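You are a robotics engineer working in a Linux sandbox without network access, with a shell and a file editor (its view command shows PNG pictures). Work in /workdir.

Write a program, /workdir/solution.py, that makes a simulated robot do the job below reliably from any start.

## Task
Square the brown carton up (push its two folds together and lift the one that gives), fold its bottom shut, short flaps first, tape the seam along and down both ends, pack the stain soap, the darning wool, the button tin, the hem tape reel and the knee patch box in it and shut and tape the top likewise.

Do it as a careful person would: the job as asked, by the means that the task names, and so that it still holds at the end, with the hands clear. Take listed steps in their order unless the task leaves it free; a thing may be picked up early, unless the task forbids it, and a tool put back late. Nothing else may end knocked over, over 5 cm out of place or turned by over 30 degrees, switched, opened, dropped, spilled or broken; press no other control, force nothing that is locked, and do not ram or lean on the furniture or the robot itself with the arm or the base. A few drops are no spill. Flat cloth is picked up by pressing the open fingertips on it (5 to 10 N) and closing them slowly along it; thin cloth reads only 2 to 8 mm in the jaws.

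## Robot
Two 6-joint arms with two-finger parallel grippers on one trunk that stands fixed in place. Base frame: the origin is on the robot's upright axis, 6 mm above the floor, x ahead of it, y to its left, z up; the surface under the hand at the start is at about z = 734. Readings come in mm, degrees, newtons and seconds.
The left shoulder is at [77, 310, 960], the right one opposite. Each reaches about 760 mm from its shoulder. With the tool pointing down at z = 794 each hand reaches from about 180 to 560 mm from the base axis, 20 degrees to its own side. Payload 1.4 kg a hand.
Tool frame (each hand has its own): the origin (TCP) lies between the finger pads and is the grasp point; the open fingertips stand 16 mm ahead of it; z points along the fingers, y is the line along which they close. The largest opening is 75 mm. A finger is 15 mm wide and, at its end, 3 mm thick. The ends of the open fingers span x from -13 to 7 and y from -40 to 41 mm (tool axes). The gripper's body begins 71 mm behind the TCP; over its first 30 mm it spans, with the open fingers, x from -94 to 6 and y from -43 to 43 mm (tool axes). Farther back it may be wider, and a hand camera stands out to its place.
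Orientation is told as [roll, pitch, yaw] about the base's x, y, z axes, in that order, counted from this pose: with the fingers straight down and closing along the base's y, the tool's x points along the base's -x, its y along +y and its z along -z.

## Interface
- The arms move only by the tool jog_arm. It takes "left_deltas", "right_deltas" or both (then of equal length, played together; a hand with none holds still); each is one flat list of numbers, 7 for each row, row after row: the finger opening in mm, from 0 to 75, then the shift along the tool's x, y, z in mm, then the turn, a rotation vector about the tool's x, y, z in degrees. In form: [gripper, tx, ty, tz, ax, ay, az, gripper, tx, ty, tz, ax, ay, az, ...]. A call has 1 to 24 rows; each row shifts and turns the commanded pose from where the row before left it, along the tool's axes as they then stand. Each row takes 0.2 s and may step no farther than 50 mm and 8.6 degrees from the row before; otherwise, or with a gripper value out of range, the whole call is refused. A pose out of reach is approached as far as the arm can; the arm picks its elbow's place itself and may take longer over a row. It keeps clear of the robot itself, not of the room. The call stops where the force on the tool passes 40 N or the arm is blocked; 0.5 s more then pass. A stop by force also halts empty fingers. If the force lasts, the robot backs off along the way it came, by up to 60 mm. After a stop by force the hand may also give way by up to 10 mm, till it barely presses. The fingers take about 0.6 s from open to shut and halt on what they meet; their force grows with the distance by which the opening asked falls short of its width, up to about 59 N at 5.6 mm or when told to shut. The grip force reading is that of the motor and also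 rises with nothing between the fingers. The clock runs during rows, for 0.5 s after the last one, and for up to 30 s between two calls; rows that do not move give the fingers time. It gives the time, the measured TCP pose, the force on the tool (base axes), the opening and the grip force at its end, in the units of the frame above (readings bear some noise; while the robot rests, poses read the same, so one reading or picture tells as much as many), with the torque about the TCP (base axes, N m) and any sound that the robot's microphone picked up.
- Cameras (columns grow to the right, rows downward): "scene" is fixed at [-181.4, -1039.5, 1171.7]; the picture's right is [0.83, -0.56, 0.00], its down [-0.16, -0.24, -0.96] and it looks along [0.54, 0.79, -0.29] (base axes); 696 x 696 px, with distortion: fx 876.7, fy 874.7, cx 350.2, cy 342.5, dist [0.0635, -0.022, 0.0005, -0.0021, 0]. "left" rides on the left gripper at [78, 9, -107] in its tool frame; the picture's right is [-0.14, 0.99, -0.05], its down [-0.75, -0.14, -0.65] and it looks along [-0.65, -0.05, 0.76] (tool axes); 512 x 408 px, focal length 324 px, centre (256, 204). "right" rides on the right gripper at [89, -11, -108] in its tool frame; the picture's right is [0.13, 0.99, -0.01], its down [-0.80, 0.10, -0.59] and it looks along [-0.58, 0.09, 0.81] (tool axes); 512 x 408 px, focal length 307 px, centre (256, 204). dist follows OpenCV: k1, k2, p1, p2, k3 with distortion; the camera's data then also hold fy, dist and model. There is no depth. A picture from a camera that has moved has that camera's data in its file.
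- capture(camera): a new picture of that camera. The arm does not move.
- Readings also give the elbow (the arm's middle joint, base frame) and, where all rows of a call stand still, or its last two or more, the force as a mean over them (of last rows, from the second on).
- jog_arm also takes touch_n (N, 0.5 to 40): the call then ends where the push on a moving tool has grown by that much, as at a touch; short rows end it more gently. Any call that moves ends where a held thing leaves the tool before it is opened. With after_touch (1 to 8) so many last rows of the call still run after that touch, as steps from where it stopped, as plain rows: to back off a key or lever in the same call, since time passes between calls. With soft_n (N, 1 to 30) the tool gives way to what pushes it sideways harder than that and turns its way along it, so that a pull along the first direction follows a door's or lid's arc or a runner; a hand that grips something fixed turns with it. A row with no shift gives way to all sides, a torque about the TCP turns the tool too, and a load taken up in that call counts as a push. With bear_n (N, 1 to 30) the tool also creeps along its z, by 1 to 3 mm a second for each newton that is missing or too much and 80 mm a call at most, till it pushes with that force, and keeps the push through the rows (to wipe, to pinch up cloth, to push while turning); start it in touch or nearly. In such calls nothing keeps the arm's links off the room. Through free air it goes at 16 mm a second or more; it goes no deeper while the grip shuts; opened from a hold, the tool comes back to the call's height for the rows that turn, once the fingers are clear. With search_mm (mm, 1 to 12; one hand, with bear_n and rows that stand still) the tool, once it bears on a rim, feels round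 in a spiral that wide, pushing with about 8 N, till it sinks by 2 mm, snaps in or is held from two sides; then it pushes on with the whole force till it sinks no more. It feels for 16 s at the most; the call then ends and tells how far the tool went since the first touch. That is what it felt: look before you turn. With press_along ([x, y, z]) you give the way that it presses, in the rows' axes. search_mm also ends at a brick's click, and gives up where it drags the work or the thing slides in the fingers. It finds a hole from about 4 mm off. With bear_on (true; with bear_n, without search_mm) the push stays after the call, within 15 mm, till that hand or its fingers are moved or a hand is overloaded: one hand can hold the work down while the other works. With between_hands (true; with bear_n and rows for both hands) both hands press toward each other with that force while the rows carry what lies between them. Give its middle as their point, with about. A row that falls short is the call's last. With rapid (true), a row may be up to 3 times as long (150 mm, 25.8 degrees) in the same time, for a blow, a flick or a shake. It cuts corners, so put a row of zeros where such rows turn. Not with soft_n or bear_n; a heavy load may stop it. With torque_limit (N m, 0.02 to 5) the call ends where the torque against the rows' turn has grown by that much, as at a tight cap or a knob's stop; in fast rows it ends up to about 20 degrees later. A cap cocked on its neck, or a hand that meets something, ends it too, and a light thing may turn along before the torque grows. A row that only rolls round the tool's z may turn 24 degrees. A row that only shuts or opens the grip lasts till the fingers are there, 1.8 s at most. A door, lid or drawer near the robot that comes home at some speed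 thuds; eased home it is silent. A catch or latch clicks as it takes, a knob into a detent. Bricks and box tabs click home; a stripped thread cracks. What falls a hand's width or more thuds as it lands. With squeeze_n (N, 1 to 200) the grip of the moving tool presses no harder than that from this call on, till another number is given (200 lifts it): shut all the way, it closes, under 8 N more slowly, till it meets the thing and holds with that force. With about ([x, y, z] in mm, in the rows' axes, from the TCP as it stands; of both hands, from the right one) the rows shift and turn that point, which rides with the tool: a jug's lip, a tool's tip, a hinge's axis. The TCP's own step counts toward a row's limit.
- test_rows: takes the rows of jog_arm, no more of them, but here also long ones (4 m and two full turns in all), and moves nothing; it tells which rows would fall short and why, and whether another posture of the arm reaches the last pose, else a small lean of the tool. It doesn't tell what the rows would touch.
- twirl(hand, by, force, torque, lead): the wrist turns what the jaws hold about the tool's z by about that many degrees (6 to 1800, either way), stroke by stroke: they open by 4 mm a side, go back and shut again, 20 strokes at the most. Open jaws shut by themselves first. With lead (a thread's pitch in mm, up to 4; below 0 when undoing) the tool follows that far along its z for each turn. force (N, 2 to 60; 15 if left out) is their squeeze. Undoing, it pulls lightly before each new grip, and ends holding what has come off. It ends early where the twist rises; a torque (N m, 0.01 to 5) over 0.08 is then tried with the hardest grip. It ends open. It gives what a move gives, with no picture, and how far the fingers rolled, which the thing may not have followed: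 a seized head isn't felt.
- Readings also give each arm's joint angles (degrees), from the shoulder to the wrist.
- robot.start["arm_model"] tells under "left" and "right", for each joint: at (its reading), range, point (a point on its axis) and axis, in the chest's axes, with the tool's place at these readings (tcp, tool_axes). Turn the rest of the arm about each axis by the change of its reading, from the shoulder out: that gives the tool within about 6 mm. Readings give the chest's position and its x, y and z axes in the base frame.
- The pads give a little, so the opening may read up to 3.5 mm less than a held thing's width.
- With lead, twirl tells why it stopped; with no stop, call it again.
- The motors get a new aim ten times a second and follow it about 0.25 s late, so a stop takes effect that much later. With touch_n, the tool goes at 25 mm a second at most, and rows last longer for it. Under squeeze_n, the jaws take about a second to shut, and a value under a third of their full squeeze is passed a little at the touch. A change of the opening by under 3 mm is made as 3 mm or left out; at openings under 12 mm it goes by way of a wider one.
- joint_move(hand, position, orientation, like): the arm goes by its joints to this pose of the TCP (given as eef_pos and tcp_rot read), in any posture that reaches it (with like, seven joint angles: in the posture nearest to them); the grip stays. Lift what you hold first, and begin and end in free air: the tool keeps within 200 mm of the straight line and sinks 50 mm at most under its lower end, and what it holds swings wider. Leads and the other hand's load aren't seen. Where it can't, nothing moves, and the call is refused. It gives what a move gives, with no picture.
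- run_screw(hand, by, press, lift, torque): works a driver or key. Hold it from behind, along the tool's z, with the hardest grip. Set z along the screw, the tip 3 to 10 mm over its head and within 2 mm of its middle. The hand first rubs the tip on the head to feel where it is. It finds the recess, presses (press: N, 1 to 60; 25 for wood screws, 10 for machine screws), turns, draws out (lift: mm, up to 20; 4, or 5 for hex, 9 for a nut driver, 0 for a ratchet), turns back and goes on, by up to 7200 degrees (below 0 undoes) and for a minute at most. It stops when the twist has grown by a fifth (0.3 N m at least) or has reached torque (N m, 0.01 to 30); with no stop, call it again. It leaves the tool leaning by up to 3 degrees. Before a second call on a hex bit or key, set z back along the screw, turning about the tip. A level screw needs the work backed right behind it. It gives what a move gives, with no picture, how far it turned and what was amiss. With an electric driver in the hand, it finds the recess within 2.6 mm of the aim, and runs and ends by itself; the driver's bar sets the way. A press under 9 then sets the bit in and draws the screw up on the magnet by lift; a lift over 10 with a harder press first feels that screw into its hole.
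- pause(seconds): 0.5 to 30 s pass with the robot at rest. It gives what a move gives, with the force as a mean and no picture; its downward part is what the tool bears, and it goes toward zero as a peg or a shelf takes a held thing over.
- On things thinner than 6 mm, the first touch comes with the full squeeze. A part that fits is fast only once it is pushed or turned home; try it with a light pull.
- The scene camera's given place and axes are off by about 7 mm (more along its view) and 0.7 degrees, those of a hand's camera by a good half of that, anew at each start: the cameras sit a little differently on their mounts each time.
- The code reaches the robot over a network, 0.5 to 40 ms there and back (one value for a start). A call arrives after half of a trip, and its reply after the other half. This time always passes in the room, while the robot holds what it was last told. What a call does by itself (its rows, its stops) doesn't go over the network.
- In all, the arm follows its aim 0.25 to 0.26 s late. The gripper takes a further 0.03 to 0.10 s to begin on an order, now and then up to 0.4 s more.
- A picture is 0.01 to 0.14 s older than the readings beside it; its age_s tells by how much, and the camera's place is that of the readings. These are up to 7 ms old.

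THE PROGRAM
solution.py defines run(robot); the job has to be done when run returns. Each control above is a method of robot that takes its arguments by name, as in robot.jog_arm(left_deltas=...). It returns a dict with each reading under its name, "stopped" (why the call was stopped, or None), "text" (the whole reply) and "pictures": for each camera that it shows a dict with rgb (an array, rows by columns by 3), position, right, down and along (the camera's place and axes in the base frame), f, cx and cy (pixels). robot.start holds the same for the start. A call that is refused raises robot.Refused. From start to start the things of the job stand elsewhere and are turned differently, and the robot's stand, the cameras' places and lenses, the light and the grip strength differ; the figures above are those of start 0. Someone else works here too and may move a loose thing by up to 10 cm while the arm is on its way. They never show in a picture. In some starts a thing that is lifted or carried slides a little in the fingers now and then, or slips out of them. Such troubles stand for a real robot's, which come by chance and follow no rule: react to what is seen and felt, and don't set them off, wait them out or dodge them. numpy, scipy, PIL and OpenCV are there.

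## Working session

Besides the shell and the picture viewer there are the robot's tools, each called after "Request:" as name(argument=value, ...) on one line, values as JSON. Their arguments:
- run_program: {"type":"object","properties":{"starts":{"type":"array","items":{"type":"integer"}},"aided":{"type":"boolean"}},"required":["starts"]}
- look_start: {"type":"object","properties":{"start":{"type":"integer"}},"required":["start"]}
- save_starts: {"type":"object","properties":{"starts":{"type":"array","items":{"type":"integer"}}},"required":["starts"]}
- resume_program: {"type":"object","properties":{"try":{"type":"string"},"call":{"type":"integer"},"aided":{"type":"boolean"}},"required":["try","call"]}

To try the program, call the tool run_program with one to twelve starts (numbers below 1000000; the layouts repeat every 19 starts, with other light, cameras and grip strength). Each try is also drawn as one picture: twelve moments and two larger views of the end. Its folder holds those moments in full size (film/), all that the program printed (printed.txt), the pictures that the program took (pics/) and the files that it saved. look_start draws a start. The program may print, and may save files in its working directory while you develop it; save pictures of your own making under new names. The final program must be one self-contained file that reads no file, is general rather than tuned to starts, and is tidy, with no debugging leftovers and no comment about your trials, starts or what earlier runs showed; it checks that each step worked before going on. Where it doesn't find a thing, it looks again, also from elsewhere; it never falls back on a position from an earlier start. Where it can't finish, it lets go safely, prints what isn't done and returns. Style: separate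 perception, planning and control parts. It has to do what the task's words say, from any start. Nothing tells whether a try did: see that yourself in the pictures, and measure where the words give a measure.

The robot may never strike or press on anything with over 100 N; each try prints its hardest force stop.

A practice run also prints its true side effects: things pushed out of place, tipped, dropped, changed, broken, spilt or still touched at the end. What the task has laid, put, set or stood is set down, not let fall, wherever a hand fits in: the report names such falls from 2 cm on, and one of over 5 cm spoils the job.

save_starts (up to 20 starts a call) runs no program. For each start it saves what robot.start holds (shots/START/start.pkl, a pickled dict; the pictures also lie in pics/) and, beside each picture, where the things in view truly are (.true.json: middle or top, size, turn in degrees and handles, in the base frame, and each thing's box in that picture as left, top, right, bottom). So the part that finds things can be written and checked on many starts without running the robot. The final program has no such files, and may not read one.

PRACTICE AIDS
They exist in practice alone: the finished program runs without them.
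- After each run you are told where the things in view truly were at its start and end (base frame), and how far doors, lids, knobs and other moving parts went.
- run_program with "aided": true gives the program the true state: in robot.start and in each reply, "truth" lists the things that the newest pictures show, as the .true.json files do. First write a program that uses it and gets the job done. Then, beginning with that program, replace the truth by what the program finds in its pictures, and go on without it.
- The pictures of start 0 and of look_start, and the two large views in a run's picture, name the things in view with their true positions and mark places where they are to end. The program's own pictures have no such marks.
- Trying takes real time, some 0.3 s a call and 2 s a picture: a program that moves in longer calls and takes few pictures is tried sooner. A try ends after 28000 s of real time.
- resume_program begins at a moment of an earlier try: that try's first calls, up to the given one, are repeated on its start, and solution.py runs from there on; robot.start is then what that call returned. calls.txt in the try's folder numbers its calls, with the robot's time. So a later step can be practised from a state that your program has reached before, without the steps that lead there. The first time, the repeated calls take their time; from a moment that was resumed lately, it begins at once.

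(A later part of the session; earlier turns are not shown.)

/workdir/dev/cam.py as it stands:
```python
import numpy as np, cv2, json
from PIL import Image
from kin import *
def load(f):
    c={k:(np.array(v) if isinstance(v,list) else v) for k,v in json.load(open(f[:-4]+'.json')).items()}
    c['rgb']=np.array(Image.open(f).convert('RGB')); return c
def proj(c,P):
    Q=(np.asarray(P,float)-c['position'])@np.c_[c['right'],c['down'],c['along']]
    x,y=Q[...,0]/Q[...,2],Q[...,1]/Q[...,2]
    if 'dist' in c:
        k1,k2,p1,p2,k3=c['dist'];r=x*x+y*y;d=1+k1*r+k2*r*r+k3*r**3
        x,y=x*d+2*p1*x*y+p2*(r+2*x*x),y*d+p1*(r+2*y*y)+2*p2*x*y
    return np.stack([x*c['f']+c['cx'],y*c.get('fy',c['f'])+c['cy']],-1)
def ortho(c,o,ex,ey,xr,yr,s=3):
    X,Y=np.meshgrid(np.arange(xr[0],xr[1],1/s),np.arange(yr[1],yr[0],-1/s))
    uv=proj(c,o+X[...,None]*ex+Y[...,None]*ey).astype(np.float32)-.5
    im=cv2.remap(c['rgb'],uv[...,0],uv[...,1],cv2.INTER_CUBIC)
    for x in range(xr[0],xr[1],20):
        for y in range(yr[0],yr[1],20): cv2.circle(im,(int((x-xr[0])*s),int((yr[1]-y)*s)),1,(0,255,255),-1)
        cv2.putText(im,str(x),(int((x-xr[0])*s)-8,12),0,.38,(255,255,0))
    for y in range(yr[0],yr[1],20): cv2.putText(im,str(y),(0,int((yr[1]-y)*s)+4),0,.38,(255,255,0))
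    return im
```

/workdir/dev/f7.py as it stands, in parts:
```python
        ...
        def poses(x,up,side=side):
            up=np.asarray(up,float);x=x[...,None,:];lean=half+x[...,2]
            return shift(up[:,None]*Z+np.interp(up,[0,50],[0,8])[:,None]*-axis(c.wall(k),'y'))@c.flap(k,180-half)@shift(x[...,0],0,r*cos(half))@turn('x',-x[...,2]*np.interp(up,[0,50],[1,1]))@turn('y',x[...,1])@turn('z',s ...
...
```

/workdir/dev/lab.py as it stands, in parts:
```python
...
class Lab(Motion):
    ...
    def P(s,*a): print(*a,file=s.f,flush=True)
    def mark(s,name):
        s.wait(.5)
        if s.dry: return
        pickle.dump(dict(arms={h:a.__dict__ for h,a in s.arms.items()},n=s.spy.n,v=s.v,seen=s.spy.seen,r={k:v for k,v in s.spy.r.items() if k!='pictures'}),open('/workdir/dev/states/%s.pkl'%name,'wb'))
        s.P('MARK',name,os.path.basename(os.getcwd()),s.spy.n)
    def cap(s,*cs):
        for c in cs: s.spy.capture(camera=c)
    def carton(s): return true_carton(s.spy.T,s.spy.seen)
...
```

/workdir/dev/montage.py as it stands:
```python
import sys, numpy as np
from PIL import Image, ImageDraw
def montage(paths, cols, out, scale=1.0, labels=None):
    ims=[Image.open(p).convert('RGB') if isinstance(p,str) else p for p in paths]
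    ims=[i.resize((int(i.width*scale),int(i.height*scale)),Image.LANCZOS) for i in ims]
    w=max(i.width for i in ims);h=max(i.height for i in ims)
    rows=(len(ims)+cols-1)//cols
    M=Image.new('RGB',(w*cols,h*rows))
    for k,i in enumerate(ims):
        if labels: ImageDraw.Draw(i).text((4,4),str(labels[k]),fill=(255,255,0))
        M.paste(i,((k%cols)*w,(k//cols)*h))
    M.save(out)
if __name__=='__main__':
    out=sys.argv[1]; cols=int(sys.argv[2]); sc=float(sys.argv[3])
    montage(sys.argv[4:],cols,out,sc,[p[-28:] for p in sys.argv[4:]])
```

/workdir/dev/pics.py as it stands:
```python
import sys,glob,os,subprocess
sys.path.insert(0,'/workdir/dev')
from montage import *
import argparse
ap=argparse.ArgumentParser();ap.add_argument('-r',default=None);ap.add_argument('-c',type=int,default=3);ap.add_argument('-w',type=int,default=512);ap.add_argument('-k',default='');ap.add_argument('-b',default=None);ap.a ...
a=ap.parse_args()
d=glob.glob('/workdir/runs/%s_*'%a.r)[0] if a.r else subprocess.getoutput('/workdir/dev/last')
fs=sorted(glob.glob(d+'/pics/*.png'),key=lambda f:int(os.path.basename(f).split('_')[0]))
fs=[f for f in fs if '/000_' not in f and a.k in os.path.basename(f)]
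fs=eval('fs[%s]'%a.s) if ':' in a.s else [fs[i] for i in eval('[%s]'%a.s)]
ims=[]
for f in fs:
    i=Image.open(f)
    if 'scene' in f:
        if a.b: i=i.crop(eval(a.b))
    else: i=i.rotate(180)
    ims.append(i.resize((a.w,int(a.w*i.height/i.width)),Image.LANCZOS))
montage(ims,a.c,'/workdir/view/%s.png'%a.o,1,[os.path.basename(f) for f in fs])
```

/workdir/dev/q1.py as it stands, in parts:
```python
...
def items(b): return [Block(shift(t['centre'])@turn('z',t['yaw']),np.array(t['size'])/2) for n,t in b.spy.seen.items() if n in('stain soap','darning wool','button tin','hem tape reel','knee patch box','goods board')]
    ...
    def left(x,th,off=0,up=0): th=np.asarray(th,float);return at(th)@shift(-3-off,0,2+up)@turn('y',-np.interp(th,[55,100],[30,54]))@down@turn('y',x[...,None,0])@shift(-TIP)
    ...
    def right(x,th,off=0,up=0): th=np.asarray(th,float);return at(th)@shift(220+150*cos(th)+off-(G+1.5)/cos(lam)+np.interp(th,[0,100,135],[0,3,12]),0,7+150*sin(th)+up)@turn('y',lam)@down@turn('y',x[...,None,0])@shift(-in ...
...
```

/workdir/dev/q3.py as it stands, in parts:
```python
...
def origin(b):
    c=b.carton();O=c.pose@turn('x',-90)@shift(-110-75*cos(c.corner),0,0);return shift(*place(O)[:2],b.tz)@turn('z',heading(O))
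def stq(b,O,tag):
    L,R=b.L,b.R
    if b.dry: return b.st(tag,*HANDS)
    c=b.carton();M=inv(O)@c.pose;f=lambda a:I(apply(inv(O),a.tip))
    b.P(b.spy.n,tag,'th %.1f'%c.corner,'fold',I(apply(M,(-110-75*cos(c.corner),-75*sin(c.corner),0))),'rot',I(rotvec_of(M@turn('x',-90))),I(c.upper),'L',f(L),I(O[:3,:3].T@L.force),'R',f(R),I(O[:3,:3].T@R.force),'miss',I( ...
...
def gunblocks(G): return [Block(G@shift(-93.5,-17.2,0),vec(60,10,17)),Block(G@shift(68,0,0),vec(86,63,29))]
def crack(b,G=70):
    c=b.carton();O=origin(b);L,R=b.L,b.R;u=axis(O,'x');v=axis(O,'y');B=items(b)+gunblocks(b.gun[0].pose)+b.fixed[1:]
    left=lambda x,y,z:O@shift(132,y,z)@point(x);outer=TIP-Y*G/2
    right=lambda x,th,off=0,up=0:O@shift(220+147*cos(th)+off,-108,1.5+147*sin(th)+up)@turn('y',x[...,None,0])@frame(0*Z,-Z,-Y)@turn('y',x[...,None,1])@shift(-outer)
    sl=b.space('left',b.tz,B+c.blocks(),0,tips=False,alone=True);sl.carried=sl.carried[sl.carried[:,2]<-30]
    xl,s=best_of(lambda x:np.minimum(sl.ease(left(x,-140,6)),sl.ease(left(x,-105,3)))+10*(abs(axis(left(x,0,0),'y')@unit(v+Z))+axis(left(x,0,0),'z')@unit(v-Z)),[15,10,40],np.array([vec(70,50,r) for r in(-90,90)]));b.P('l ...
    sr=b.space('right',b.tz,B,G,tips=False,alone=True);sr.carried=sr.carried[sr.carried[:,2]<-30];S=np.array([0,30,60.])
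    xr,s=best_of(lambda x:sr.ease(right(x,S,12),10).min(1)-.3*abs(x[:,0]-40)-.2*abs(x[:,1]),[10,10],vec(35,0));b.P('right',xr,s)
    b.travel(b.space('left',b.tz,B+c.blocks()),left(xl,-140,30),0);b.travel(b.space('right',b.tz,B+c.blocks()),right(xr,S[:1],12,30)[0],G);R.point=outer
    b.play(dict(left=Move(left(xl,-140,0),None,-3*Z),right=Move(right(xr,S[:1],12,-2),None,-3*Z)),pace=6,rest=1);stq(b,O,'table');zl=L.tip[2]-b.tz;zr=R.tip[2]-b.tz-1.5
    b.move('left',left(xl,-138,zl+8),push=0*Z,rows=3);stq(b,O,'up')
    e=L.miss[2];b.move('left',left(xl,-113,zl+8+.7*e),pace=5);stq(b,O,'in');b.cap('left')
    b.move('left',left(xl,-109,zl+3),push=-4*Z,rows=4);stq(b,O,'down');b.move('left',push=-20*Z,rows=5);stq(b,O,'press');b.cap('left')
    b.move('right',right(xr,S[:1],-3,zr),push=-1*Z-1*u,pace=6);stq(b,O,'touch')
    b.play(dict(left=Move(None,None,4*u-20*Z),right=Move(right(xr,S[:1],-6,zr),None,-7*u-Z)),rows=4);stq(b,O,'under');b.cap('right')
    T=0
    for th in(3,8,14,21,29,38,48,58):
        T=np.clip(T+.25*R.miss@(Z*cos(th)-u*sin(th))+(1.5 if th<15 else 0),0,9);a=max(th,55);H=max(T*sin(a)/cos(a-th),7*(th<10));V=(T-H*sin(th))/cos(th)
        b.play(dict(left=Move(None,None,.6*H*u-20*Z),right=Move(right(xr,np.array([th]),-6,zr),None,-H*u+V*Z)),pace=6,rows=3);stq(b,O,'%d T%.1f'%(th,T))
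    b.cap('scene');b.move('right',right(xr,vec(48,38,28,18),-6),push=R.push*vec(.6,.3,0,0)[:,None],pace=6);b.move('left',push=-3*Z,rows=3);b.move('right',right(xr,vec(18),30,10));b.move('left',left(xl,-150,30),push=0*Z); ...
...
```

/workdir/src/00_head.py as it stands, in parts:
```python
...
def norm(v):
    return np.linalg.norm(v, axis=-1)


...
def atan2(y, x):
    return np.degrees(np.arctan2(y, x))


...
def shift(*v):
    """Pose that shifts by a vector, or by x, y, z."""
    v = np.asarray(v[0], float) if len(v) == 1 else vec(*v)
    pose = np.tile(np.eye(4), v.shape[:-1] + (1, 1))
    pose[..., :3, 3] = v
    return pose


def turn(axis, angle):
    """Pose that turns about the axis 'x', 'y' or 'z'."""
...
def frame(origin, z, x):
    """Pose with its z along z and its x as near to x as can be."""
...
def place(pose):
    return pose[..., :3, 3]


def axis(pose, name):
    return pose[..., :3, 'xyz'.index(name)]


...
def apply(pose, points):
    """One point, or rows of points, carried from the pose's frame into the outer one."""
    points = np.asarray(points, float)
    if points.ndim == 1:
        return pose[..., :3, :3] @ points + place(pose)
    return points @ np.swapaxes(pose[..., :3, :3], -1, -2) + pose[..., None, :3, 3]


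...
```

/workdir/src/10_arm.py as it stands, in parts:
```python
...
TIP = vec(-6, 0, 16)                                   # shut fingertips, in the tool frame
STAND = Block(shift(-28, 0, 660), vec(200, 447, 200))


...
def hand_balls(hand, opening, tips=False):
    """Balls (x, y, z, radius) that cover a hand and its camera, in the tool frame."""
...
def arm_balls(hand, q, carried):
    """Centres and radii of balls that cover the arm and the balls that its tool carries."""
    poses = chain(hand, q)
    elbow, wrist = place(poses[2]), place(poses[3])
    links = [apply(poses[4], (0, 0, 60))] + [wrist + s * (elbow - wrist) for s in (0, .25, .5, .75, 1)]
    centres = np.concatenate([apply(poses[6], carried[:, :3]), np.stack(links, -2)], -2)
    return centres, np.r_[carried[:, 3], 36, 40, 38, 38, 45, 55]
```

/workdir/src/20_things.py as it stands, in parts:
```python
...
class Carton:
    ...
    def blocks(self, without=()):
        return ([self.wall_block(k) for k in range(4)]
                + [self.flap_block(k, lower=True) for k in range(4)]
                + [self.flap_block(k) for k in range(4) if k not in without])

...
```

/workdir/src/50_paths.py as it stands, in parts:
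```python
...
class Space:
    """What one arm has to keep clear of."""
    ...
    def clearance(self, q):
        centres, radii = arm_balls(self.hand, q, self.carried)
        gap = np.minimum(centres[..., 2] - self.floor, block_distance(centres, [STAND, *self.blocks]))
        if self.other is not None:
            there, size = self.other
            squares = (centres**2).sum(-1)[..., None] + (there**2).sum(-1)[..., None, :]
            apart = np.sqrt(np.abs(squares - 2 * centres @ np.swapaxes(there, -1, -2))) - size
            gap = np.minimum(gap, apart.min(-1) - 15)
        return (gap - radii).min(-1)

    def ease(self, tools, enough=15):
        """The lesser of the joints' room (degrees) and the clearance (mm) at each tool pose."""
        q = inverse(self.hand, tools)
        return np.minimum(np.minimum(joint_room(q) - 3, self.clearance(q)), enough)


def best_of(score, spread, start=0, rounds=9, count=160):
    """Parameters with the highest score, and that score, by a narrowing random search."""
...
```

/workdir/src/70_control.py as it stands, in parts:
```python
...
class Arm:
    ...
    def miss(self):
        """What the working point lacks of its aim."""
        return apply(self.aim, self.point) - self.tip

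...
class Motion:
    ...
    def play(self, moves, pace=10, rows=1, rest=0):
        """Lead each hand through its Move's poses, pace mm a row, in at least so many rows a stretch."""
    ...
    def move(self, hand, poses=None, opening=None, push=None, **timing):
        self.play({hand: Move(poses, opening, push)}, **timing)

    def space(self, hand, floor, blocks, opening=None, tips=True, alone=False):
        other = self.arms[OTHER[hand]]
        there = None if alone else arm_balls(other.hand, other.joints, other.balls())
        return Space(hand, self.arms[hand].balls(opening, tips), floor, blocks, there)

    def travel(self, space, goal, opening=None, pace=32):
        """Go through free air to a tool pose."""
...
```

```bash
cd /workdir; python3 - <<'E'
import re
s=open('src/10_arm.py').read()
s=s.replace("STAND = Block(shift(-28, 0, 660), vec(200, 447, 200))\n","""BODY = [Block(shift(-28, 0, 660), vec(200, 447, 200)), Block(shift(-40, 0, 1300), vec(60, 40, 500)),
        Block(shift(60, 300, 920), vec(55, 55, 100)), Block(shift(60, -300, 920), vec(55, 55, 100))]
""")
s=s.replace("""    elbow, wrist = place(poses[2]), place(poses[3])
    links = [apply(poses[4], (0, 0, 60))] + [wrist + s * (elbow - wrist) for s in (0, .25, .5, .75, 1)]
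""","""    shoulder, elbow, wrist = (place(pose) for pose in poses[1:4])
    links = [apply(poses[4], (0, 0, 60)), *(wrist + s * (elbow - wrist) for s in (0, .25, .5, .75, 1)),
             .6 * elbow + .4 * shoulder]
""").replace("36, 40, 38, 38, 45, 55]","36, 40, 38, 38, 45, 55, 45]")
open('src/10_arm.py','w').write(s)
s=open('src/50_paths.py').read()
s=s.replace("[STAND, *self.blocks]","BODY + self.blocks").replace("        return (gap - radii).min(-1)\n","""        wrist_ahead = 264 * sin(q[..., 1]) + 252 * cos(q[..., 1] + q[..., 2] - 14) + 74 * cos(q[..., 1:4].sum(-1))
        return np.minimum((gap - radii).min(-1), wrist_ahead - 40)
""")
open('src/50_paths.py','w').write(s)
s=open('dev/q3.py').read()
a="b.travel(b.space('left',b.tz,B+c.blocks()),left(xl,-140,30),0);";c="b.travel(b.space('right',b.tz,B+c.blocks()),right(xr,S[:1],12,30)[0],G);"
open('dev/q3.py','w').write(s.replace(a+c,c+a))
E
cat > /tmp/a.py <<'E'
import sys,re; sys.path.insert(0,'/workdir/dev')
from lab import *
for q1 in(0,45):print([int(Space('left',hand_balls('left',0),0,[]).clearance(vec(q1,q2,-20,40,0,0))) for q2 in range(-30,91,15)])
E
python3 /tmp/a.py; python3 dev/lab.py q3 7 | head -3; dev/use q3
```

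```text
[11, 48, 53, 48, 43, 47, 58, 73, 75]
[11, 48, 53, 48, 35, 30, 36, 50, 54]
left [90.1 45.  90.1] 14.999996727398184
right [40.  -0.4] 9.914927432181594
4 table L [ 357 -150  748] q [-71  70 -33  36  43  23] R [ 398 -396  748] q [-26  54  -8  65  35 -35]Traceback (most recent call last):
  File "/workdir/dev/lab.py", line 78, in <module>
    import importlib; getattr(importlib.import_module(sys.argv[1]),(sys.argv[3:] or ['run'])[0])(Dry(sys.argv[2]))
                      ~~~~~~~~~~~~~~~~~~~~~~~~~~~~~~~~~~~~~~~~~~~~~~~~~~~~~~~~~~~~~~~~~~~~~~~~~~^^^^^^^^^^^^^^^^^^
  File "/workdir/dev/q3.py", line 32, in run
    b=Lab(robot);crack(b)
                 ~~~~~^^^
  File "/workdir/dev/q3.py", line 21, in crack
    b.move('left',left(xl,-138,zl+8),push=0*Z,rows=3);stq(b,O,'up')
                                                      ~~~^^^^^^^^^^
  File "/workdir/dev/q3.py", line 6, in stq
    if b.dry: return b.st(tag,*HANDS)
                     ~~~~^^^^^^^^^^^^
  File "/workdir/dev/lab.py", line 47, in st
    s.P(s.spy.n,tag,*o)
    ~~~^^^^^^^^^^^^^^^^
  File "/workdir/dev/lab.py", line 32, in P
    def P(s,*a): print(*a,file=s.f,flush=True)
                 ~~~~~^^^^^^^^^^^^^^^^^^^^^^^^
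BrokenPipeError: [Errno 32] Broken pipe
Exception ignored on flushing sys.stdout:
BrokenPipeError: [Errno 32] Broken pipe
```

Request:
run_program(starts=[7], aided=true)

```text
start 7: the program crashed; ended at 37 s after 23 calls; force stops 1, the hardest at 46 N; side effects: parcel front bottom is still touched; island is still touched; picture: runs/045_start7/film.png
truly, at the start (base frame, mm): brown carton middle [497.0, -123.0, 749.0], turned -88.0 degrees; stain soap middle [374.0, 167.0, 768.0], turned 13.0 degrees; brown carton inside top [452.0, -125.0, 826.0], turned -88.0 degrees; darning wool middle [472.0, 114.0, 774.0], turned 96.0 degrees; button tin middle [396.0, 86.0, 767.0], turned 166.0 degrees; hem tape reel middle [459.0, 180.0, 768.0], turned -138.0 degrees; knee patch box middle [573.0, 154.0, 765.0], turned 73.0 degrees; brown carton left bottom flap middle [411.0, -91.0, 756.0], turned to 0.0 degrees (shut 90.0, open 0.0); brown carton front bottom flap middle [408.0, -126.0, 749.0], turned to 0.0 degrees (shut 90.0, open 0.0); brown carton left wall middle [495.0, -88.0, 756.0], turned to 2.0 degrees (shut 90.0, open 0.0); brown carton back bottom flap middle [413.0, -276.0, 759.0], turned to 0.0 degrees (shut 90.0, open 0.0); brown carton right bottom flap middle [418.0, -311.0, 752.0], turned to -0.0 degrees (shut 90.0, open 0.0); brown carton back wall middle [502.0, -273.0, 759.0], turned to 178.0 degrees (shut 90.0, open 0.0); brown carton left top flap middle [580.0, -85.0, 756.0], turned to 0.0 degrees (shut 90.0, open 0.0); brown carton front top flap middle [585.0, -120.0, 749.0], turned to 0.0 degrees (shut 90.0, open 0.0); brown carton right wall middle [503.0, -308.0, 752.0], turned to 2.0 degrees (shut 90.0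, open 0.0)
truly, at the end (base frame, mm): brown carton middle [509.0, -115.0, 749.0], turned -87.0 degrees; stain soap middle [374.0, 167.0, 768.0], turned 13.0 degrees; brown carton inside top [465.0, -118.0, 826.0], turned -87.0 degrees; darning wool middle [472.0, 114.0, 774.0], turned 96.0 degrees; button tin middle [396.0, 86.0, 767.0], turned 166.0 degrees; hem tape reel middle [459.0, 180.0, 768.0], turned -138.0 degrees; knee patch box middle [573.0, 154.0, 765.0], turned 73.0 degrees; brown carton front bottom flap middle [420.0, -120.0, 749.0], turned to -0.1 degrees (shut 90.0, open 0.0); brown carton left bottom flap middle [422.0, -85.0, 756.0], turned to -0.6 degrees (shut 90.0, open 0.0); brown carton right bottom flap middle [435.0, -305.0, 753.0], turned to 1.0 degrees (shut 90.0, open 0.0); brown carton back bottom flap middle [429.0, -270.0, 759.0], turned to -0.8 degrees (shut 90.0, open 0.0); brown carton left wall middle [507.0, -80.0, 756.0], turned to 2.0 degrees (shut 90.0, open 0.0); brown carton right wall middle [520.0, -300.0, 752.0], turned to 2.0 degrees (shut 90.0, open 0.0); brown carton back wall middle [518.0, -265.0, 759.0], turned to 178.0 degrees (shut 90.0, open 0.0); brown carton front top flap middle [598.0, -110.0, 750.0], turned to 0.3 degrees (shut 90.0, open 0.0); brown carton left top flap middle [592.0, -75.0, 756.0], turned to 0.1 degrees (shut 90.0, open 0.0)
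truly, parts that move: brown carton left bottom flap turns from 90 (shut) to 0 (open) degrees: 0 at the start, -0.6 to 12.2 on the way, -0.6 at the end; brown carton front bottom flap turns from 90 (shut) to 0 (open) degrees: 0 at the start, -12.2 to 0 on the way, -0.1 at the end; brown carton left wall turns from 90 (shut) to 0 (open) degrees: 2 at the start, 2 to 2 on the way, 2 at the end; brown carton back bottom flap turns from 90 (shut) to 0 (open) degrees: 0 at the start, -8.7 to 0 on the way, -0.8 at the end; brown carton right bottom flap turns from 90 (shut) to 0 (open) degrees: -0 at the start, -0 to 8.7 on the way, 1 at the end; brown carton back wall turns from 90 (shut) to 0 (open) degrees: 178 at the start, 177.9 to 178 on the way, 178 at the end; brown carton left top flap turns from 90 (shut) to 0 (open) degrees: 0 at the start, 0 to 0.1 on the way, 0.1 at the end; brown carton front top flap turns from 90 (shut) to 0 (open) degrees: 0 at the start, 0 to 0.3 on the way, 0.3 at the end
Traceback (most recent call last):
  File "/workdir/dev/q3.py", line 32, in run
    b=Lab(robot);crack(b)
                 ~~~~~^^^
  File "/workdir/dev/q3.py", line 30, in crack
    b.cap('scene');b.move('right',right(xr,vec(48,38,28,18),-6),push=R.push*vec(.6,.3,0,0)[:,None],pace=6);b.move('left',push=-3*Z,rows=3);b.move('right',right(xr,vec(18),30,10));b.move('left',left(xl,-150,30),push=0*Z);stq(b,O,'rest');R.point=TIP;b.mark('cracked')
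                   ~~~~~~^^^^^^^^^^^^^^^^^^^^^^^^^^^^^^^^^^^^^^^^^^^^^^^^^^^^^^^^^^^^^^^^^^^^^^^^^^^^^^^^^
  File "/workdir/src/70_control.py", line 135, in move
    self.play({hand: Move(poses, opening, push)}, **timing)
    ~~~~~~~~~^^^^^^^^^^^^^^^^^^^^^^^^^^^^^^^^^^^^^^^^^^^^^^
  File "/workdir/src/70_control.py", line 132, in play
    raise Trouble(f"a move was cut short ({reply['stopped'] or 'out of reach'})")
lab.Trouble: a move was cut short (stopped in row 13 (left hand): the force on the tool passed its limit at 46 N (the readings are from after the stop); the commanded pose is now the measured one)
```

```bash
cd /workdir; cat $(dev/last)/log.txt; python3 dev/pics.py
```

```text
left [90.1 45.  90.1] 14.999996727398184
right [40.  -0.4] 9.914927432181594
4 table th 2.0 fold [0 0 3] rot [0 0 0] [0 0 0 0] L [ 129 -141   -3] [ 0  0 -2] R [ 380 -108   -3] [ 0  0 -2] miss [-1  0  3]
5 up th 2.0 fold [0 0 3] rot [0 0 0] [0 0 0 0] L [ 130 -140   -3] [0 0 1] R [ 380 -108   -3] [ 0  0 -2] miss [-1  0  3]
6 in th 2.0 fold [ 0 11  3] rot [ 0  0 -2] [0 0 0 0] L [ 128 -116    7] [ 0  1 -1] R [ 380 -108   -3] [ 0  0 -2] miss [-1  0  3]
8 down th 2.0 fold [ 1 12  3] rot [ 0  0 -2] [0 0 0 0] L [ 133 -113    7] [ 0  2 -5] R [ 379 -108   -4] [ 0  0 -2] miss [0 0 3]
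9 press th 2.0 fold [ 1 12  3] rot [ 0  0 -2] [0 0 1 0] L [ 134 -114    6] [  0   2 -21] R [ 380 -108   -3] [ 0  0 -2] miss [-1  0  3]
11 touch th 2.0 fold [ 1 12  3] rot [ 0  0 -2] [0 0 1 0] L [ 135 -114    7] [  0   2 -21] R [ 370 -108   -3] [-3  0 -3] miss [-6  0  0]
12 under th 2.0 fold [ 1 12  3] rot [ 0  0 -2] [0 0 1 0] L [ 133 -114    6] [  5   2 -21] R [ 361 -107   -3] [-7  0 -1] miss [ 0 -1  0]
14 3 T1.5 th 2.0 fold [ 1 12  3] rot [ 0  0 -2] [ 1 -1  1  0] L [ 133 -114    6] [  5   2 -21] R [ 361 -107   -3] [-7 -1  2] miss [ 0 -1  7]
15 8 T4.8 th 2.0 fold [ 1 12  6] rot [-1  0 -2] [ 5 -5  4 -4] L [ 132 -114    6] [  5   2 -22] R [ 361 -107    5] [-7 -1  5] miss [-1 -1 12]
16 14 T9.0 th 2.0 fold [ 1 12 10] rot [-3  0 -2] [  8  -8  10 -10] L [ 133 -114    7] [  7   2 -22] R [ 360 -104   18] [-10  -1   8] miss [-3 -4 14]
17 21 T9.0 th 2.0 fold [-2 12 11] rot [-4 -2 -1] [  8  -8  11 -11] L [ 133 -111   11] [  6   3 -23] R [358 -97  32] [-10  -2   9] miss [ -7 -11  18]
18 29 T9.0 th 2.0 fold [-4 12 10] rot [-4 -5  0] [  8  -8  12 -12] L [ 132 -109   17] [  6   3 -24] R [356 -91  47] [-10  -3   7] miss [-13 -17  21]
19 38 T9.0 th 2.0 fold [-7 12 11] rot [-3 -7  1] [  8  -8  12 -12] L [ 130 -107   24] [  6   3 -25] R [352 -85  65] [-12  -4   5] miss [-22 -23  22]
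20 48 T9.0 th 2.0 fold [-9 11 11] rot [ -3 -10   1] [  9  -9  12 -12] L [ 129 -104   33] [  6   3 -26] R [347 -82  85] [-14  -4   4] miss [-35 -26  21]
21 58 T9.0 th 2.0 fold [-10  12  10] rot [ -3 -13   1] [  9  -9  12 -12] L [ 128 -104   39] [  7   4 -27] R [341 -80 101] [-18  -3   1] miss [-49 -28  21]
  # 23 ['stops so far: 1, the hardest at 46 N', 'stopped in row 13 (left hand): the force on the tool passed its limit at 46 N (the readings are from after the stop); the commanded pose is now the measured one']
```

View /workdir/view/a.png

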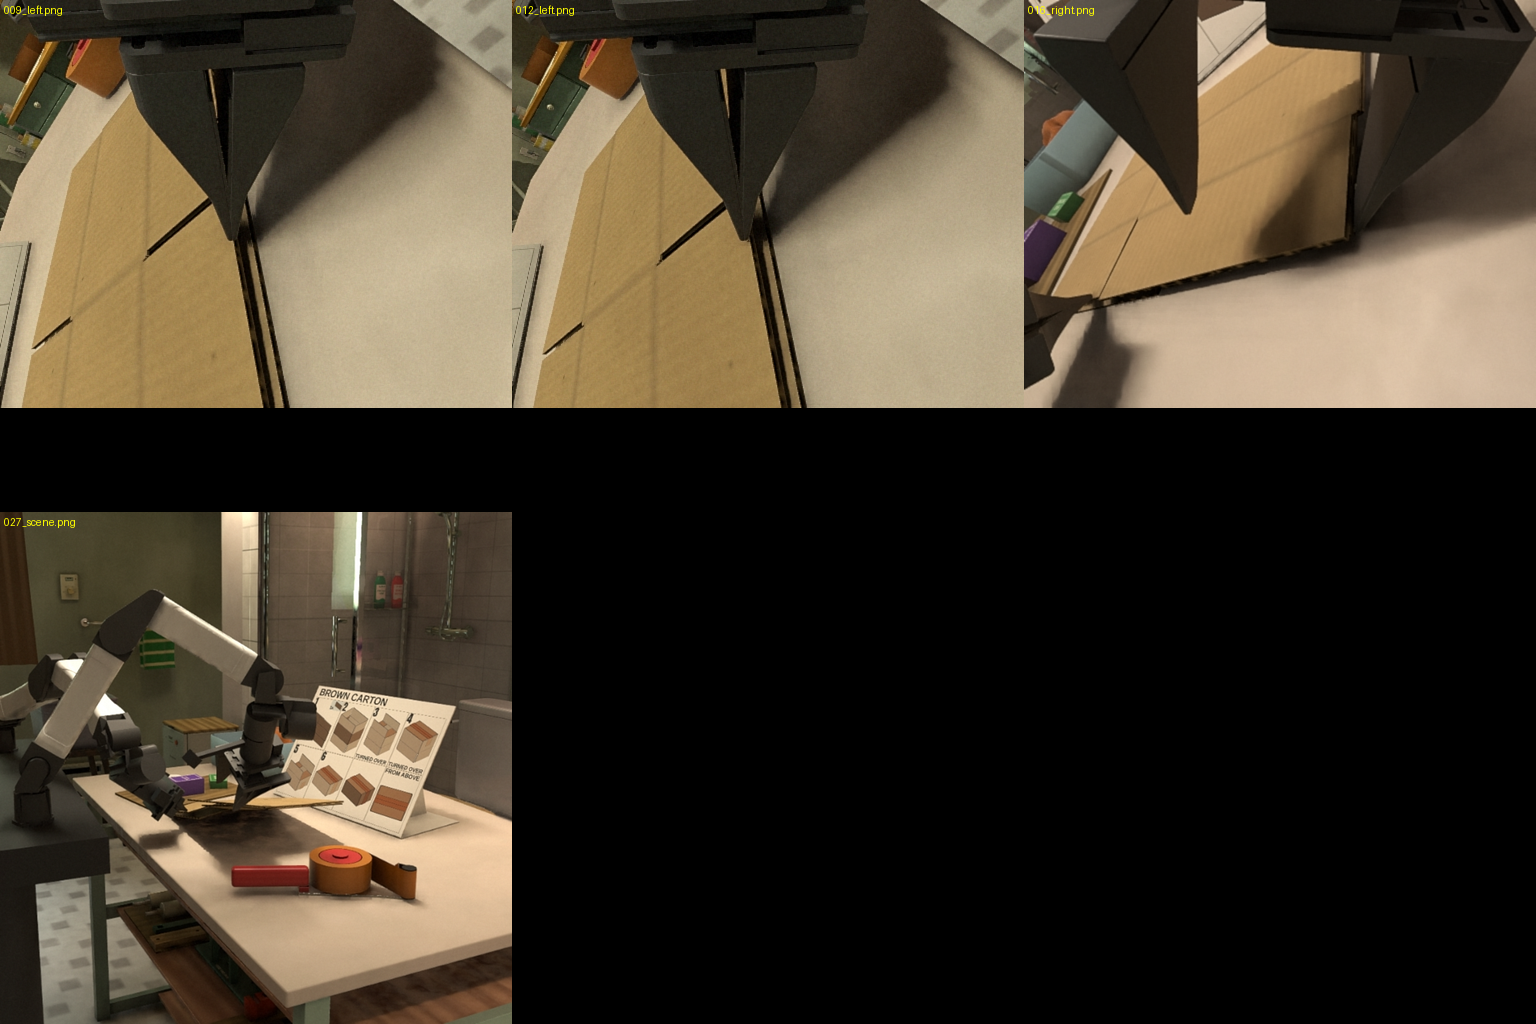

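```bash
cd /workdir; cat dev/lay.py | tail -8; python3 dev/lay.py > /dev/null; ls -t view | head -3
```

```text
    px=lambda p:(int((450-p[1])/3.5),int((950-p[0])/3.5))
    for x in range(200,950,100):
        for y in range(-800,450,100): cv2.circle(im,px((x,y)),1,(0,255,255) if (x,y)!=(400,-200) else (255,0,0),-1 if (x,y)!=(400,-200) else 3)
    g=T.get('red tape gun');b=T.get('goods board');c=T['brown carton']
    print(s,z,'carton',c['centre'][:2],c['yaw'],'gun',g and (g['centre'][:2],g['yaw']),'board',b and (b['centre'][:2],b['yaw']))
    cv2.putText(im,str(s),(5,20),0,.7,(255,255,0),2);ims.append(im)
  ims.append(ims[0]*0)
  Image.fromarray(np.vstack([np.hstack(ims[i:i+4]) for i in range(0,20,4)])).save('/workdir/view/a.png')
a.png
m2.png
m1.png
```

View /workdir/view/a.png

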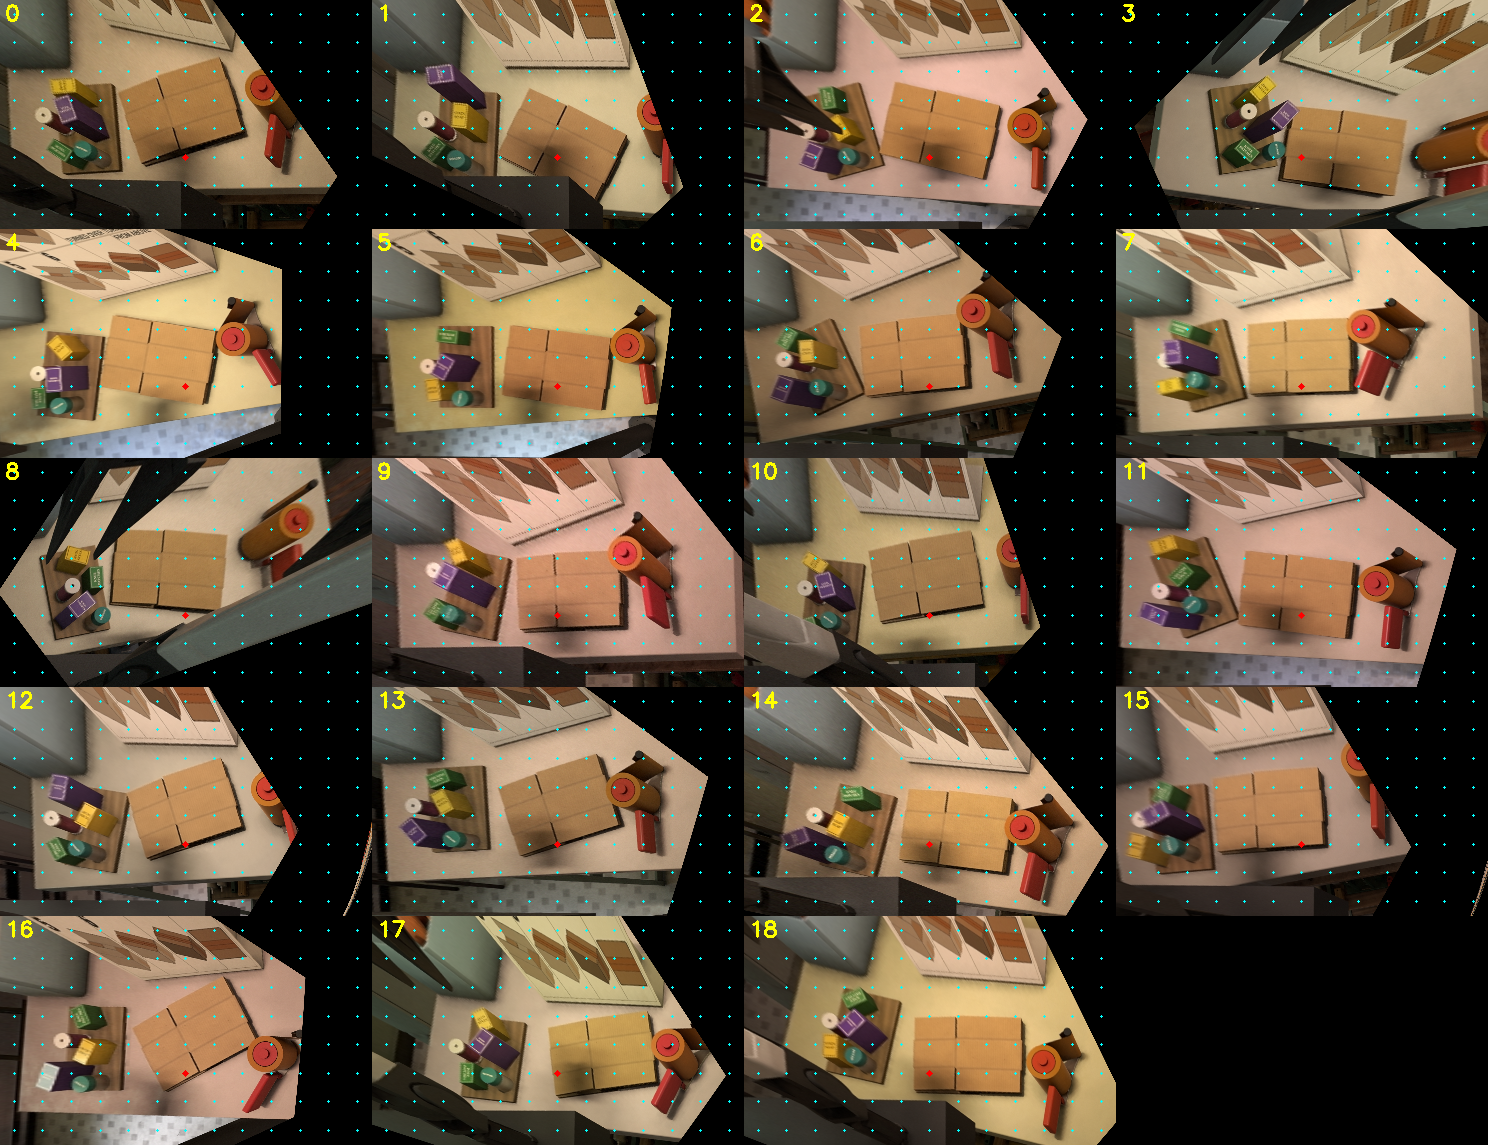

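```bash
cd /workdir; python3 dev/lay.py | sed 's/\.0//g'
```

```text
0 735 carton [497, -139] -72 gun None board None
1 735 carton [449, -174] -117 gun None board ([457, 82], -94)
2 748 carton [492, -182] -103 gun None board None
3 736 carton [419, -223] -99 gun None board None
4 732 carton [520, -48] -99 gun None board ([451, 185], -96)
5 747 carton [468, -118] -97 gun None board None
6 732 carton [488, -57] -84 gun None board ([459, 196], -65)
7 748 carton [497, -123] -88 gun None board None
8 741 carton [526, -53] -95 gun None board ([450, 188], -80)
9 732 carton [488, -166] -89 gun None board None
10 743 carton [525, -122] -81 gun None board ([457, 133], -97)
11 737 carton [471, -160] -97 gun None board None
12 745 carton [501, -103] -72 gun None board None
13 733 carton [501, -140] -72 gun None board None
14 735 carton [452, -244] -97 gun None board ([448, 28], -104)
15 737 carton [484, -26] -85 gun None board None
16 740 carton [509, -170] -62 gun None board ([496, 116], -90)
17 749 carton [460, -268] -82 gun None board None
18 744 carton [435, -278] -91 gun None board None
```

```bash
cd /workdir; python3 - <<'E'
s=open('dev/q3.py').read()
i=s.index('def crack')
s=s[:i]+'''def ledge_plan(sp,O,GL=30):
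    best=[]
    for side in(1,-1):
        tip=TIP-side*Y*(GL/2+2)*-1
        def left(x,y,z,side=side,tip=tip): return O@shift(134,y,z)@turn('z',x[...,0])@turn('y',90+x[...,1])@turn('z',-90*side)@shift(-tip)
        x,s=best_of(lambda x:np.minimum(sp.ease(left(x,-138,3),10),sp.ease(left(x,-105,3),10))-.4*np.maximum(atan2(sin(x[:,1]),cos(x[:,1])*sin(x[:,0]))-36,0)-2*np.maximum(28-x[:,1],0)-.05*abs(x[:,0]-90),[15,8],vec(70,33),rounds=6);best.append((s,x,left,tip,side))
    return max(best,key=lambda b:b[0])
def crack(b,G=70,GL=30):
    c=b.carton();O=origin(b);L,R=b.L,b.R;u=axis(O,'x');v=axis(O,'y');B=items(b)+gunblocks(b.gun[0].pose)+b.fixed[1:];outer=TIP-Y*G/2
    right=lambda x,th,off=0,up=0:O@shift(220+147*cos(th)+off,-94,1.5+147*sin(th)+up)@turn('y',x[...,None,0])@frame(0*Z,-Z,-Y)@turn('y',x[...,None,1])@shift(-outer)
    sl=b.space('left',b.tz,B+c.blocks(),GL,tips=False,alone=True);sl.carried=sl.carried[sl.carried[:,2]<-50]
    s,xl,left,L.point,side=ledge_plan(sl,O,GL);b.P('left',xl,s,side)
    sr=b.space('right',b.tz,B,G,tips=False,alone=True);sr.carried=sr.carried[sr.carried[:,2]<-30];S=np.array([0,30,60.])
    xr,s=best_of(lambda x:sr.ease(right(x,S,12),10).min(1)-.3*abs(x[:,0]-35)-.2*abs(x[:,1]),[10,10],vec(35,0));b.P('right',xr,s)
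    b.travel(b.space('right',b.tz,B+c.blocks()),right(xr,S[:1],16,30)[0],G);b.travel(b.space('left',b.tz,B+c.blocks()),left(xl,-138,25),GL);R.point=outer
    b.play(dict(left=Move(left(xl,-138,0),None,-2*Z),right=Move(right(xr,S[:1],16,-2),None,-2*Z)),pace=6,rest=1);stq(b,O,'table');zl=L.tip[2]-b.tz;zr=R.tip[2]-b.tz-1.5
    b.move('left',left(xl,-128,zl+1),push=0*Z,rows=3);stq(b,O,'up');z=zl+1
    for y in range(-125,-100,3):
        z+=np.clip(zl+6-(L.tip[2]-b.tz),-1,2)*.8;b.move('left',left(xl,y,z),rows=2);stq(b,O,'in %.0f'%z)
    b.cap('left');b.move('left',left(xl,y,zl+3),push=-4*Z,rows=4);stq(b,O,'down');b.move('left',push=-13*Z,rows=5);stq(b,O,'press');b.P(b.spy.r['left_wrist_force'])
    b.move('right',right(xr,S[:1],-3,zr),push=-1*Z-1*u,pace=6);stq(b,O,'touch')
    b.play(dict(left=Move(None,None,3*u-13*Z),right=Move(right(xr,S[:1],-6,zr),None,-5.5*u-Z)),rows=4);stq(b,O,'under')
    V=0
    for th in(3,8,14,21,29,38,48,58):
        H=np.interp(th,[30,58],[5.5,4.5]);V=np.clip(V+.3*R.miss[2]+(1 if th<15 else 0),-2,4)
        b.play(dict(left=Move(None,None,.6*H*u-13*Z),right=Move(right(xr,np.array([th]),-6,zr),None,-H*u+V*Z)),pace=6,rows=3);stq(b,O,'%d V%.1f'%(th,V))
        if norm(R.miss)>30: break
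    b.P(b.spy.r['left_wrist_force']);b.cap('scene');b.mark('lifted');b.move('right',right(xr,th*vec(.83,.66,.5,.35),-6),push=R.push*vec(.6,.3,0,0)[:,None],pace=6);b.move('left',push=-2*Z,rows=3);b.move('right',right(xr,vec(th*.35),30,10));b.move('left',np.array([left(xl,-135,zl+6),left(xl,-150,30)]),push=0*Z);stq(b,O,'rest');R.point=L.point=TIP;b.mark('cracked')
def run(robot):
    b=Lab(robot);crack(b)
'''
open('dev/q3.py','w').write(s)
E
python3 dev/lab.py q3 7 2>&1| cut -c1-150 | sed -n '1,4p;$p'; cat dev/pics.py | head -12
```

```text
left [90.  35.4] 9.999972430235696 -1
right [35.  0.] 10.0
4 table L [ 359 -152  748] q [-72  70 -30  28  51  27] R [ 412 -399  748] q [-24  54 -10  63  31 -31]
5 up L [ 369 -151  733] q [-71  73 -31  26  51  28] R [ 412 -399  748] q [-24  54 -10  63  31 -31]
26 rest L [ 347 -152  778] q [-73  66 -28  33  52  25] R [ 412 -413  762] q [-26  54 -13  67  31 -32]
import sys,glob,os,subprocess
sys.path.insert(0,'/workdir/dev')
from montage import *
import argparse
ap=argparse.ArgumentParser();ap.add_argument('-r',default=None);ap.add_argument('-c',type=int,default=3);ap.add_argument('-w',type=int,default=512);ap.add_argument('-k',default='');ap.add_argument('-b',default=None);ap.add_argument('-s',default=':');ap.add_argument('-o',default='a')
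a=ap.parse_args()
d=glob.glob('/workdir/runs/%s_*'%a.r)[0] if a.r else subprocess.getoutput('/workdir/dev/last')
fs=sorted(glob.glob(d+'/pics/*.png'),key=lambda f:int(os.path.basename(f).split('_')[0]))
fs=[f for f in fs if '/000_' not in f and a.k in os.path.basename(f)]
fs=eval('fs[%s]'%a.s) if ':' in a.s else [fs[i] for i in eval('[%s]'%a.s)]
ims=[]
for f in fs:
```

Request:
run_program(starts=[7], aided=true)

```text
start 7: the program ran to its end; ended at 47 s after 32 calls; force stops 0; side effects: none; picture: runs/046_start7/film.png
truly, at the start (base frame, mm): brown carton middle [497.0, -123.0, 749.0], turned -88.0 degrees; stain soap middle [374.0, 167.0, 768.0], turned 13.0 degrees; brown carton inside top [452.0, -125.0, 826.0], turned -88.0 degrees; darning wool middle [472.0, 114.0, 774.0], turned 96.0 degrees; button tin middle [396.0, 86.0, 767.0], turned 166.0 degrees; hem tape reel middle [459.0, 180.0, 768.0], turned -138.0 degrees; knee patch box middle [573.0, 154.0, 765.0], turned 73.0 degrees; brown carton left bottom flap middle [411.0, -91.0, 756.0], turned to 0.0 degrees (shut 90.0, open 0.0); brown carton front bottom flap middle [408.0, -126.0, 749.0], turned to 0.0 degrees (shut 90.0, open 0.0); brown carton left wall middle [495.0, -88.0, 756.0], turned to 2.0 degrees (shut 90.0, open 0.0); brown carton back bottom flap middle [413.0, -276.0, 759.0], turned to 0.0 degrees (shut 90.0, open 0.0); brown carton right bottom flap middle [418.0, -311.0, 752.0], turned to -0.0 degrees (shut 90.0, open 0.0); brown carton back wall middle [502.0, -273.0, 759.0], turned to 178.0 degrees (shut 90.0, open 0.0); brown carton left top flap middle [580.0, -85.0, 756.0], turned to 0.0 degrees (shut 90.0, open 0.0); brown carton front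 top flap middle [585.0, -120.0, 749.0], turned to 0.0 degrees (shut 90.0, open 0.0); brown carton right wall middle [503.0, -308.0, 752.0], turned to 2.0 degrees (shut 90.0, open 0.0)
truly, at the end (base frame, mm): brown carton middle [510.0, -119.0, 749.0], turned -89.0 degrees; stain soap middle [374.0, 167.0, 768.0], turned 13.0 degrees; brown carton inside top [465.0, -119.0, 826.0], turned -89.0 degrees; darning wool middle [472.0, 114.0, 774.0], turned 96.0 degrees; button tin middle [396.0, 86.0, 767.0], turned 166.0 degrees; hem tape reel middle [459.0, 180.0, 768.0], turned -138.0 degrees; knee patch box middle [573.0, 154.0, 765.0], turned 73.0 degrees; brown carton front bottom flap middle [421.0, -120.0, 749.0], turned to -0.0 degrees (shut 90.0, open 0.0); brown carton left bottom flap middle [425.0, -85.0, 756.0], turned to 0.1 degrees (shut 90.0, open 0.0); brown carton right bottom flap middle [427.0, -305.0, 753.0], turned to 0.9 degrees (shut 90.0, open 0.0); brown carton back bottom flap middle [423.0, -270.0, 759.0], turned to -0.6 degrees (shut 90.0, open 0.0); brown carton right wall middle [512.0, -304.0, 752.0], turned to 2.0 degrees (shut 90.0, open 0.0); brown carton back wall middle [512.0, -269.0, 759.0], turned to 178.0 degrees (shut 90.0, open 0.0); brown carton left wall middle [509.0, -84.0, 756.0], turned to 2.0 degrees (shut 90.0, open 0.0); red tape gun middle [508.0, -522.0, 777.0], turned -21.0 degrees; brown carton right top flap middle [597.0, -303.0, 752.0], turned to -0.0 degrees (shut 90.0, open 0.0)
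truly, parts that move: brown carton left bottom flap turns from 90 (shut) to 0 (open) degrees: 0 at the start, -0.4 to 2.3 on the way, 0.1 at the end; brown carton front bottom flap turns from 90 (shut) to 0 (open) degrees: 0 at the start, -1.7 to 0 on the way, -0 at the end; brown carton left wall turns from 90 (shut) to 0 (open) degrees: 2 at the start, 2 to 9.3 on the way, 2 at the end; brown carton back bottom flap turns from 90 (shut) to 0 (open) degrees: 0 at the start, -4.7 to 0 on the way, -0.6 at the end; brown carton right bottom flap turns from 90 (shut) to 0 (open) degrees: -0 at the start, -0.1 to 5.2 on the way, 0.9 at the end; brown carton back wall turns from 90 (shut) to 0 (open) degrees: 178 at the start, 170.6 to 178 on the way, 178 at the end; brown carton left top flap turns from 90 (shut) to 0 (open) degrees: 0 at the start, 0 to 0 on the way, 0 at the end; brown carton front top flap turns from 90 (shut) to 0 (open) degrees: 0 at the start, 0 to 0.4 on the way, 0.4 at the end
```

```bash
cd /workdir; cat $(dev/last)/log.txt; python3 dev/pics.py -c 2 -w 440
```

```text
left [90.  35.4] 9.999972430235696 -1
right [35.  0.] 10.0
4 table th 2.0 fold [0 0 3] rot [0 0 0] [0 0 0 0] L [ 129 -140   -4] [ 0  0 -1] R [384 -95  -4] [ 0  0 -1] miss [-1  1  3]
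5 up th 2.0 fold [0 0 3] rot [0 0 0] [0 0 0 0] L [ 135 -129    0] [0 0 0] R [384 -95  -4] [ 0  0 -1] miss [-1  1  3]
6 in -2 th 2.0 fold [0 0 3] rot [0 0 0] [0 0 0 0] L [ 138 -127    3] [ 0  1 -1] R [384 -95  -4] [ 0  0 -1] miss [-1  1  3]
7 in -3 th 2.0 fold [0 0 3] rot [0 0 0] [0 0 0 0] L [ 136 -124    0] [ 0  1 -1] R [384 -95  -4] [ 0  0 -1] miss [-1  1  3]
8 in -2 th 2.0 fold [0 1 3] rot [0 0 0] [0 0 0 0] L [ 136 -122    0] [ 0  1 -1] R [384 -95  -4] [ 0  0 -1] miss [-1  1  3]
9 in -1 th 2.0 fold [0 4 3] rot [ 0  0 -1] [0 0 0 0] L [ 135 -120    0] [ 0  1 -1] R [384 -95  -4] [ 0  0 -1] miss [-1  1  3]
10 in 0 th 2.0 fold [ 1 10  6] rot [ 0  1 -2] [0 0 0 0] L [ 135 -116    2] [ 0  1 -1] R [384 -95  -4] [ 0  0 -1] miss [-1  1  3]
11 in -0 th 2.0 fold [ 1 13  8] rot [ 0  1 -2] [0 0 0 0] L [ 134 -114    3] [ 0  1 -1] R [384 -95  -4] [ 0  0 -1] miss [-1  1  3]
12 in -1 th 2.0 fold [ 2 18  6] rot [ 0  1 -3] [0 0 0 0] L [ 133 -110    2] [ 0  1 -1] R [384 -95  -4] [ 0  0 -1] miss [-1  1  3]
13 in -1 th 2.0 fold [ 2 20  6] rot [ 0  1 -3] [0 0 0 0] L [ 134 -108    1] [ 0  1 -1] R [384 -95  -4] [ 0  0 -1] miss [-1  1  3]
14 in -1 th 2.0 fold [ 4 24  6] rot [ 0  1 -3] [0 0 0 0] L [ 134 -105    2] [ 0  1 -1] R [384 -95  -4] [ 0  0 -1] miss [-1  1  3]
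16 down th 2.0 fold [ 5 24  3] rot [ 0  0 -3] [0 0 0 0] L [ 137 -104   -1] [ 0  1 -4] R [384 -95  -4] [ 0  0 -1] miss [-1  1  3]
17 press th 2.0 fold [ 5 24  3] rot [ 0  0 -3] [0 0 0 0] L [ 138 -104   -3] [ -1   1 -13] R [384 -95  -4] [ 0  0 -1] miss [-1  1  3]
[-2.2, 1.2, 13.4]
18 touch th 2.0 fold [ 5 24  3] rot [ 0  0 -3] [0 0 0 0] L [ 138 -104   -3] [ -1   1 -13] R [365 -96  -4] [-2  0 -2] miss [-1  2  0]
19 under th 2.0 fold [ 5 24  3] rot [ 0  0 -3] [0 0 0 0] L [ 137 -104   -2] [  3   1 -13] R [364 -94  -4] [-7  0 -3] miss [-3  0  0]
20 3 V1.0 th 2.1 fold [ 5 24  3] rot [ 0  0 -3] [0 0 0 0] L [ 138 -105   -2] [  3   1 -13] R [364 -95  -4] [-7 -1  0] miss [-3  1  8]
21 8 V4.0 th 9.1 fold [ 5 24  3] rot [ 0  0 -3] [ 1 -1  1  0] L [ 137 -104   -2] [  3   1 -13] R [363 -94  15] [-7 -1  2] miss [-3  0  1]
22 14 V4.0 th 9.4 fold [ 5 24  4] rot [-1  0 -3] [ 5 -5  2 -1] L [ 137 -104   -2] [  3   1 -13] R [362 -93  21] [-7 -1  3] miss [-5 -1 11]
23 21 V4.0 th 9.3 fold [ 2 24  7] rot [ 1 -2 -2] [ 5 -5  2 -2] L [ 138 -102    2] [  3   1 -14] R [360 -86  31] [-7 -2  5] miss [-9 -8 18]
24 29 V4.0 th 9.0 fold [-1 24 10] rot [ 2 -4  0] [ 5 -4  2 -2] L [137 -99   7] [  3   1 -16] R [358 -79  46] [-8 -3  5] miss [-15 -15  21]
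25 38 V4.0 th 8.9 fold [-5 23 13] rot [ 4 -7  1] [ 4 -3  2 -2] L [136 -97  15] [  4   1 -18] R [353 -71  67] [-10  -4   3] miss [-24 -23  20]
[-6.6, 8.6, 19.6]
MARK lifted 046_start7 27
31 rest th 2.0 fold [-4 16  3] rot [ 0  0 -1] [ 1 -1  0  0] L [ 129 -150   17] [ 0 -1  0] R [393 -95  46] [0 0 0] miss [0 1 0]
MARK cracked 046_start7 32
```

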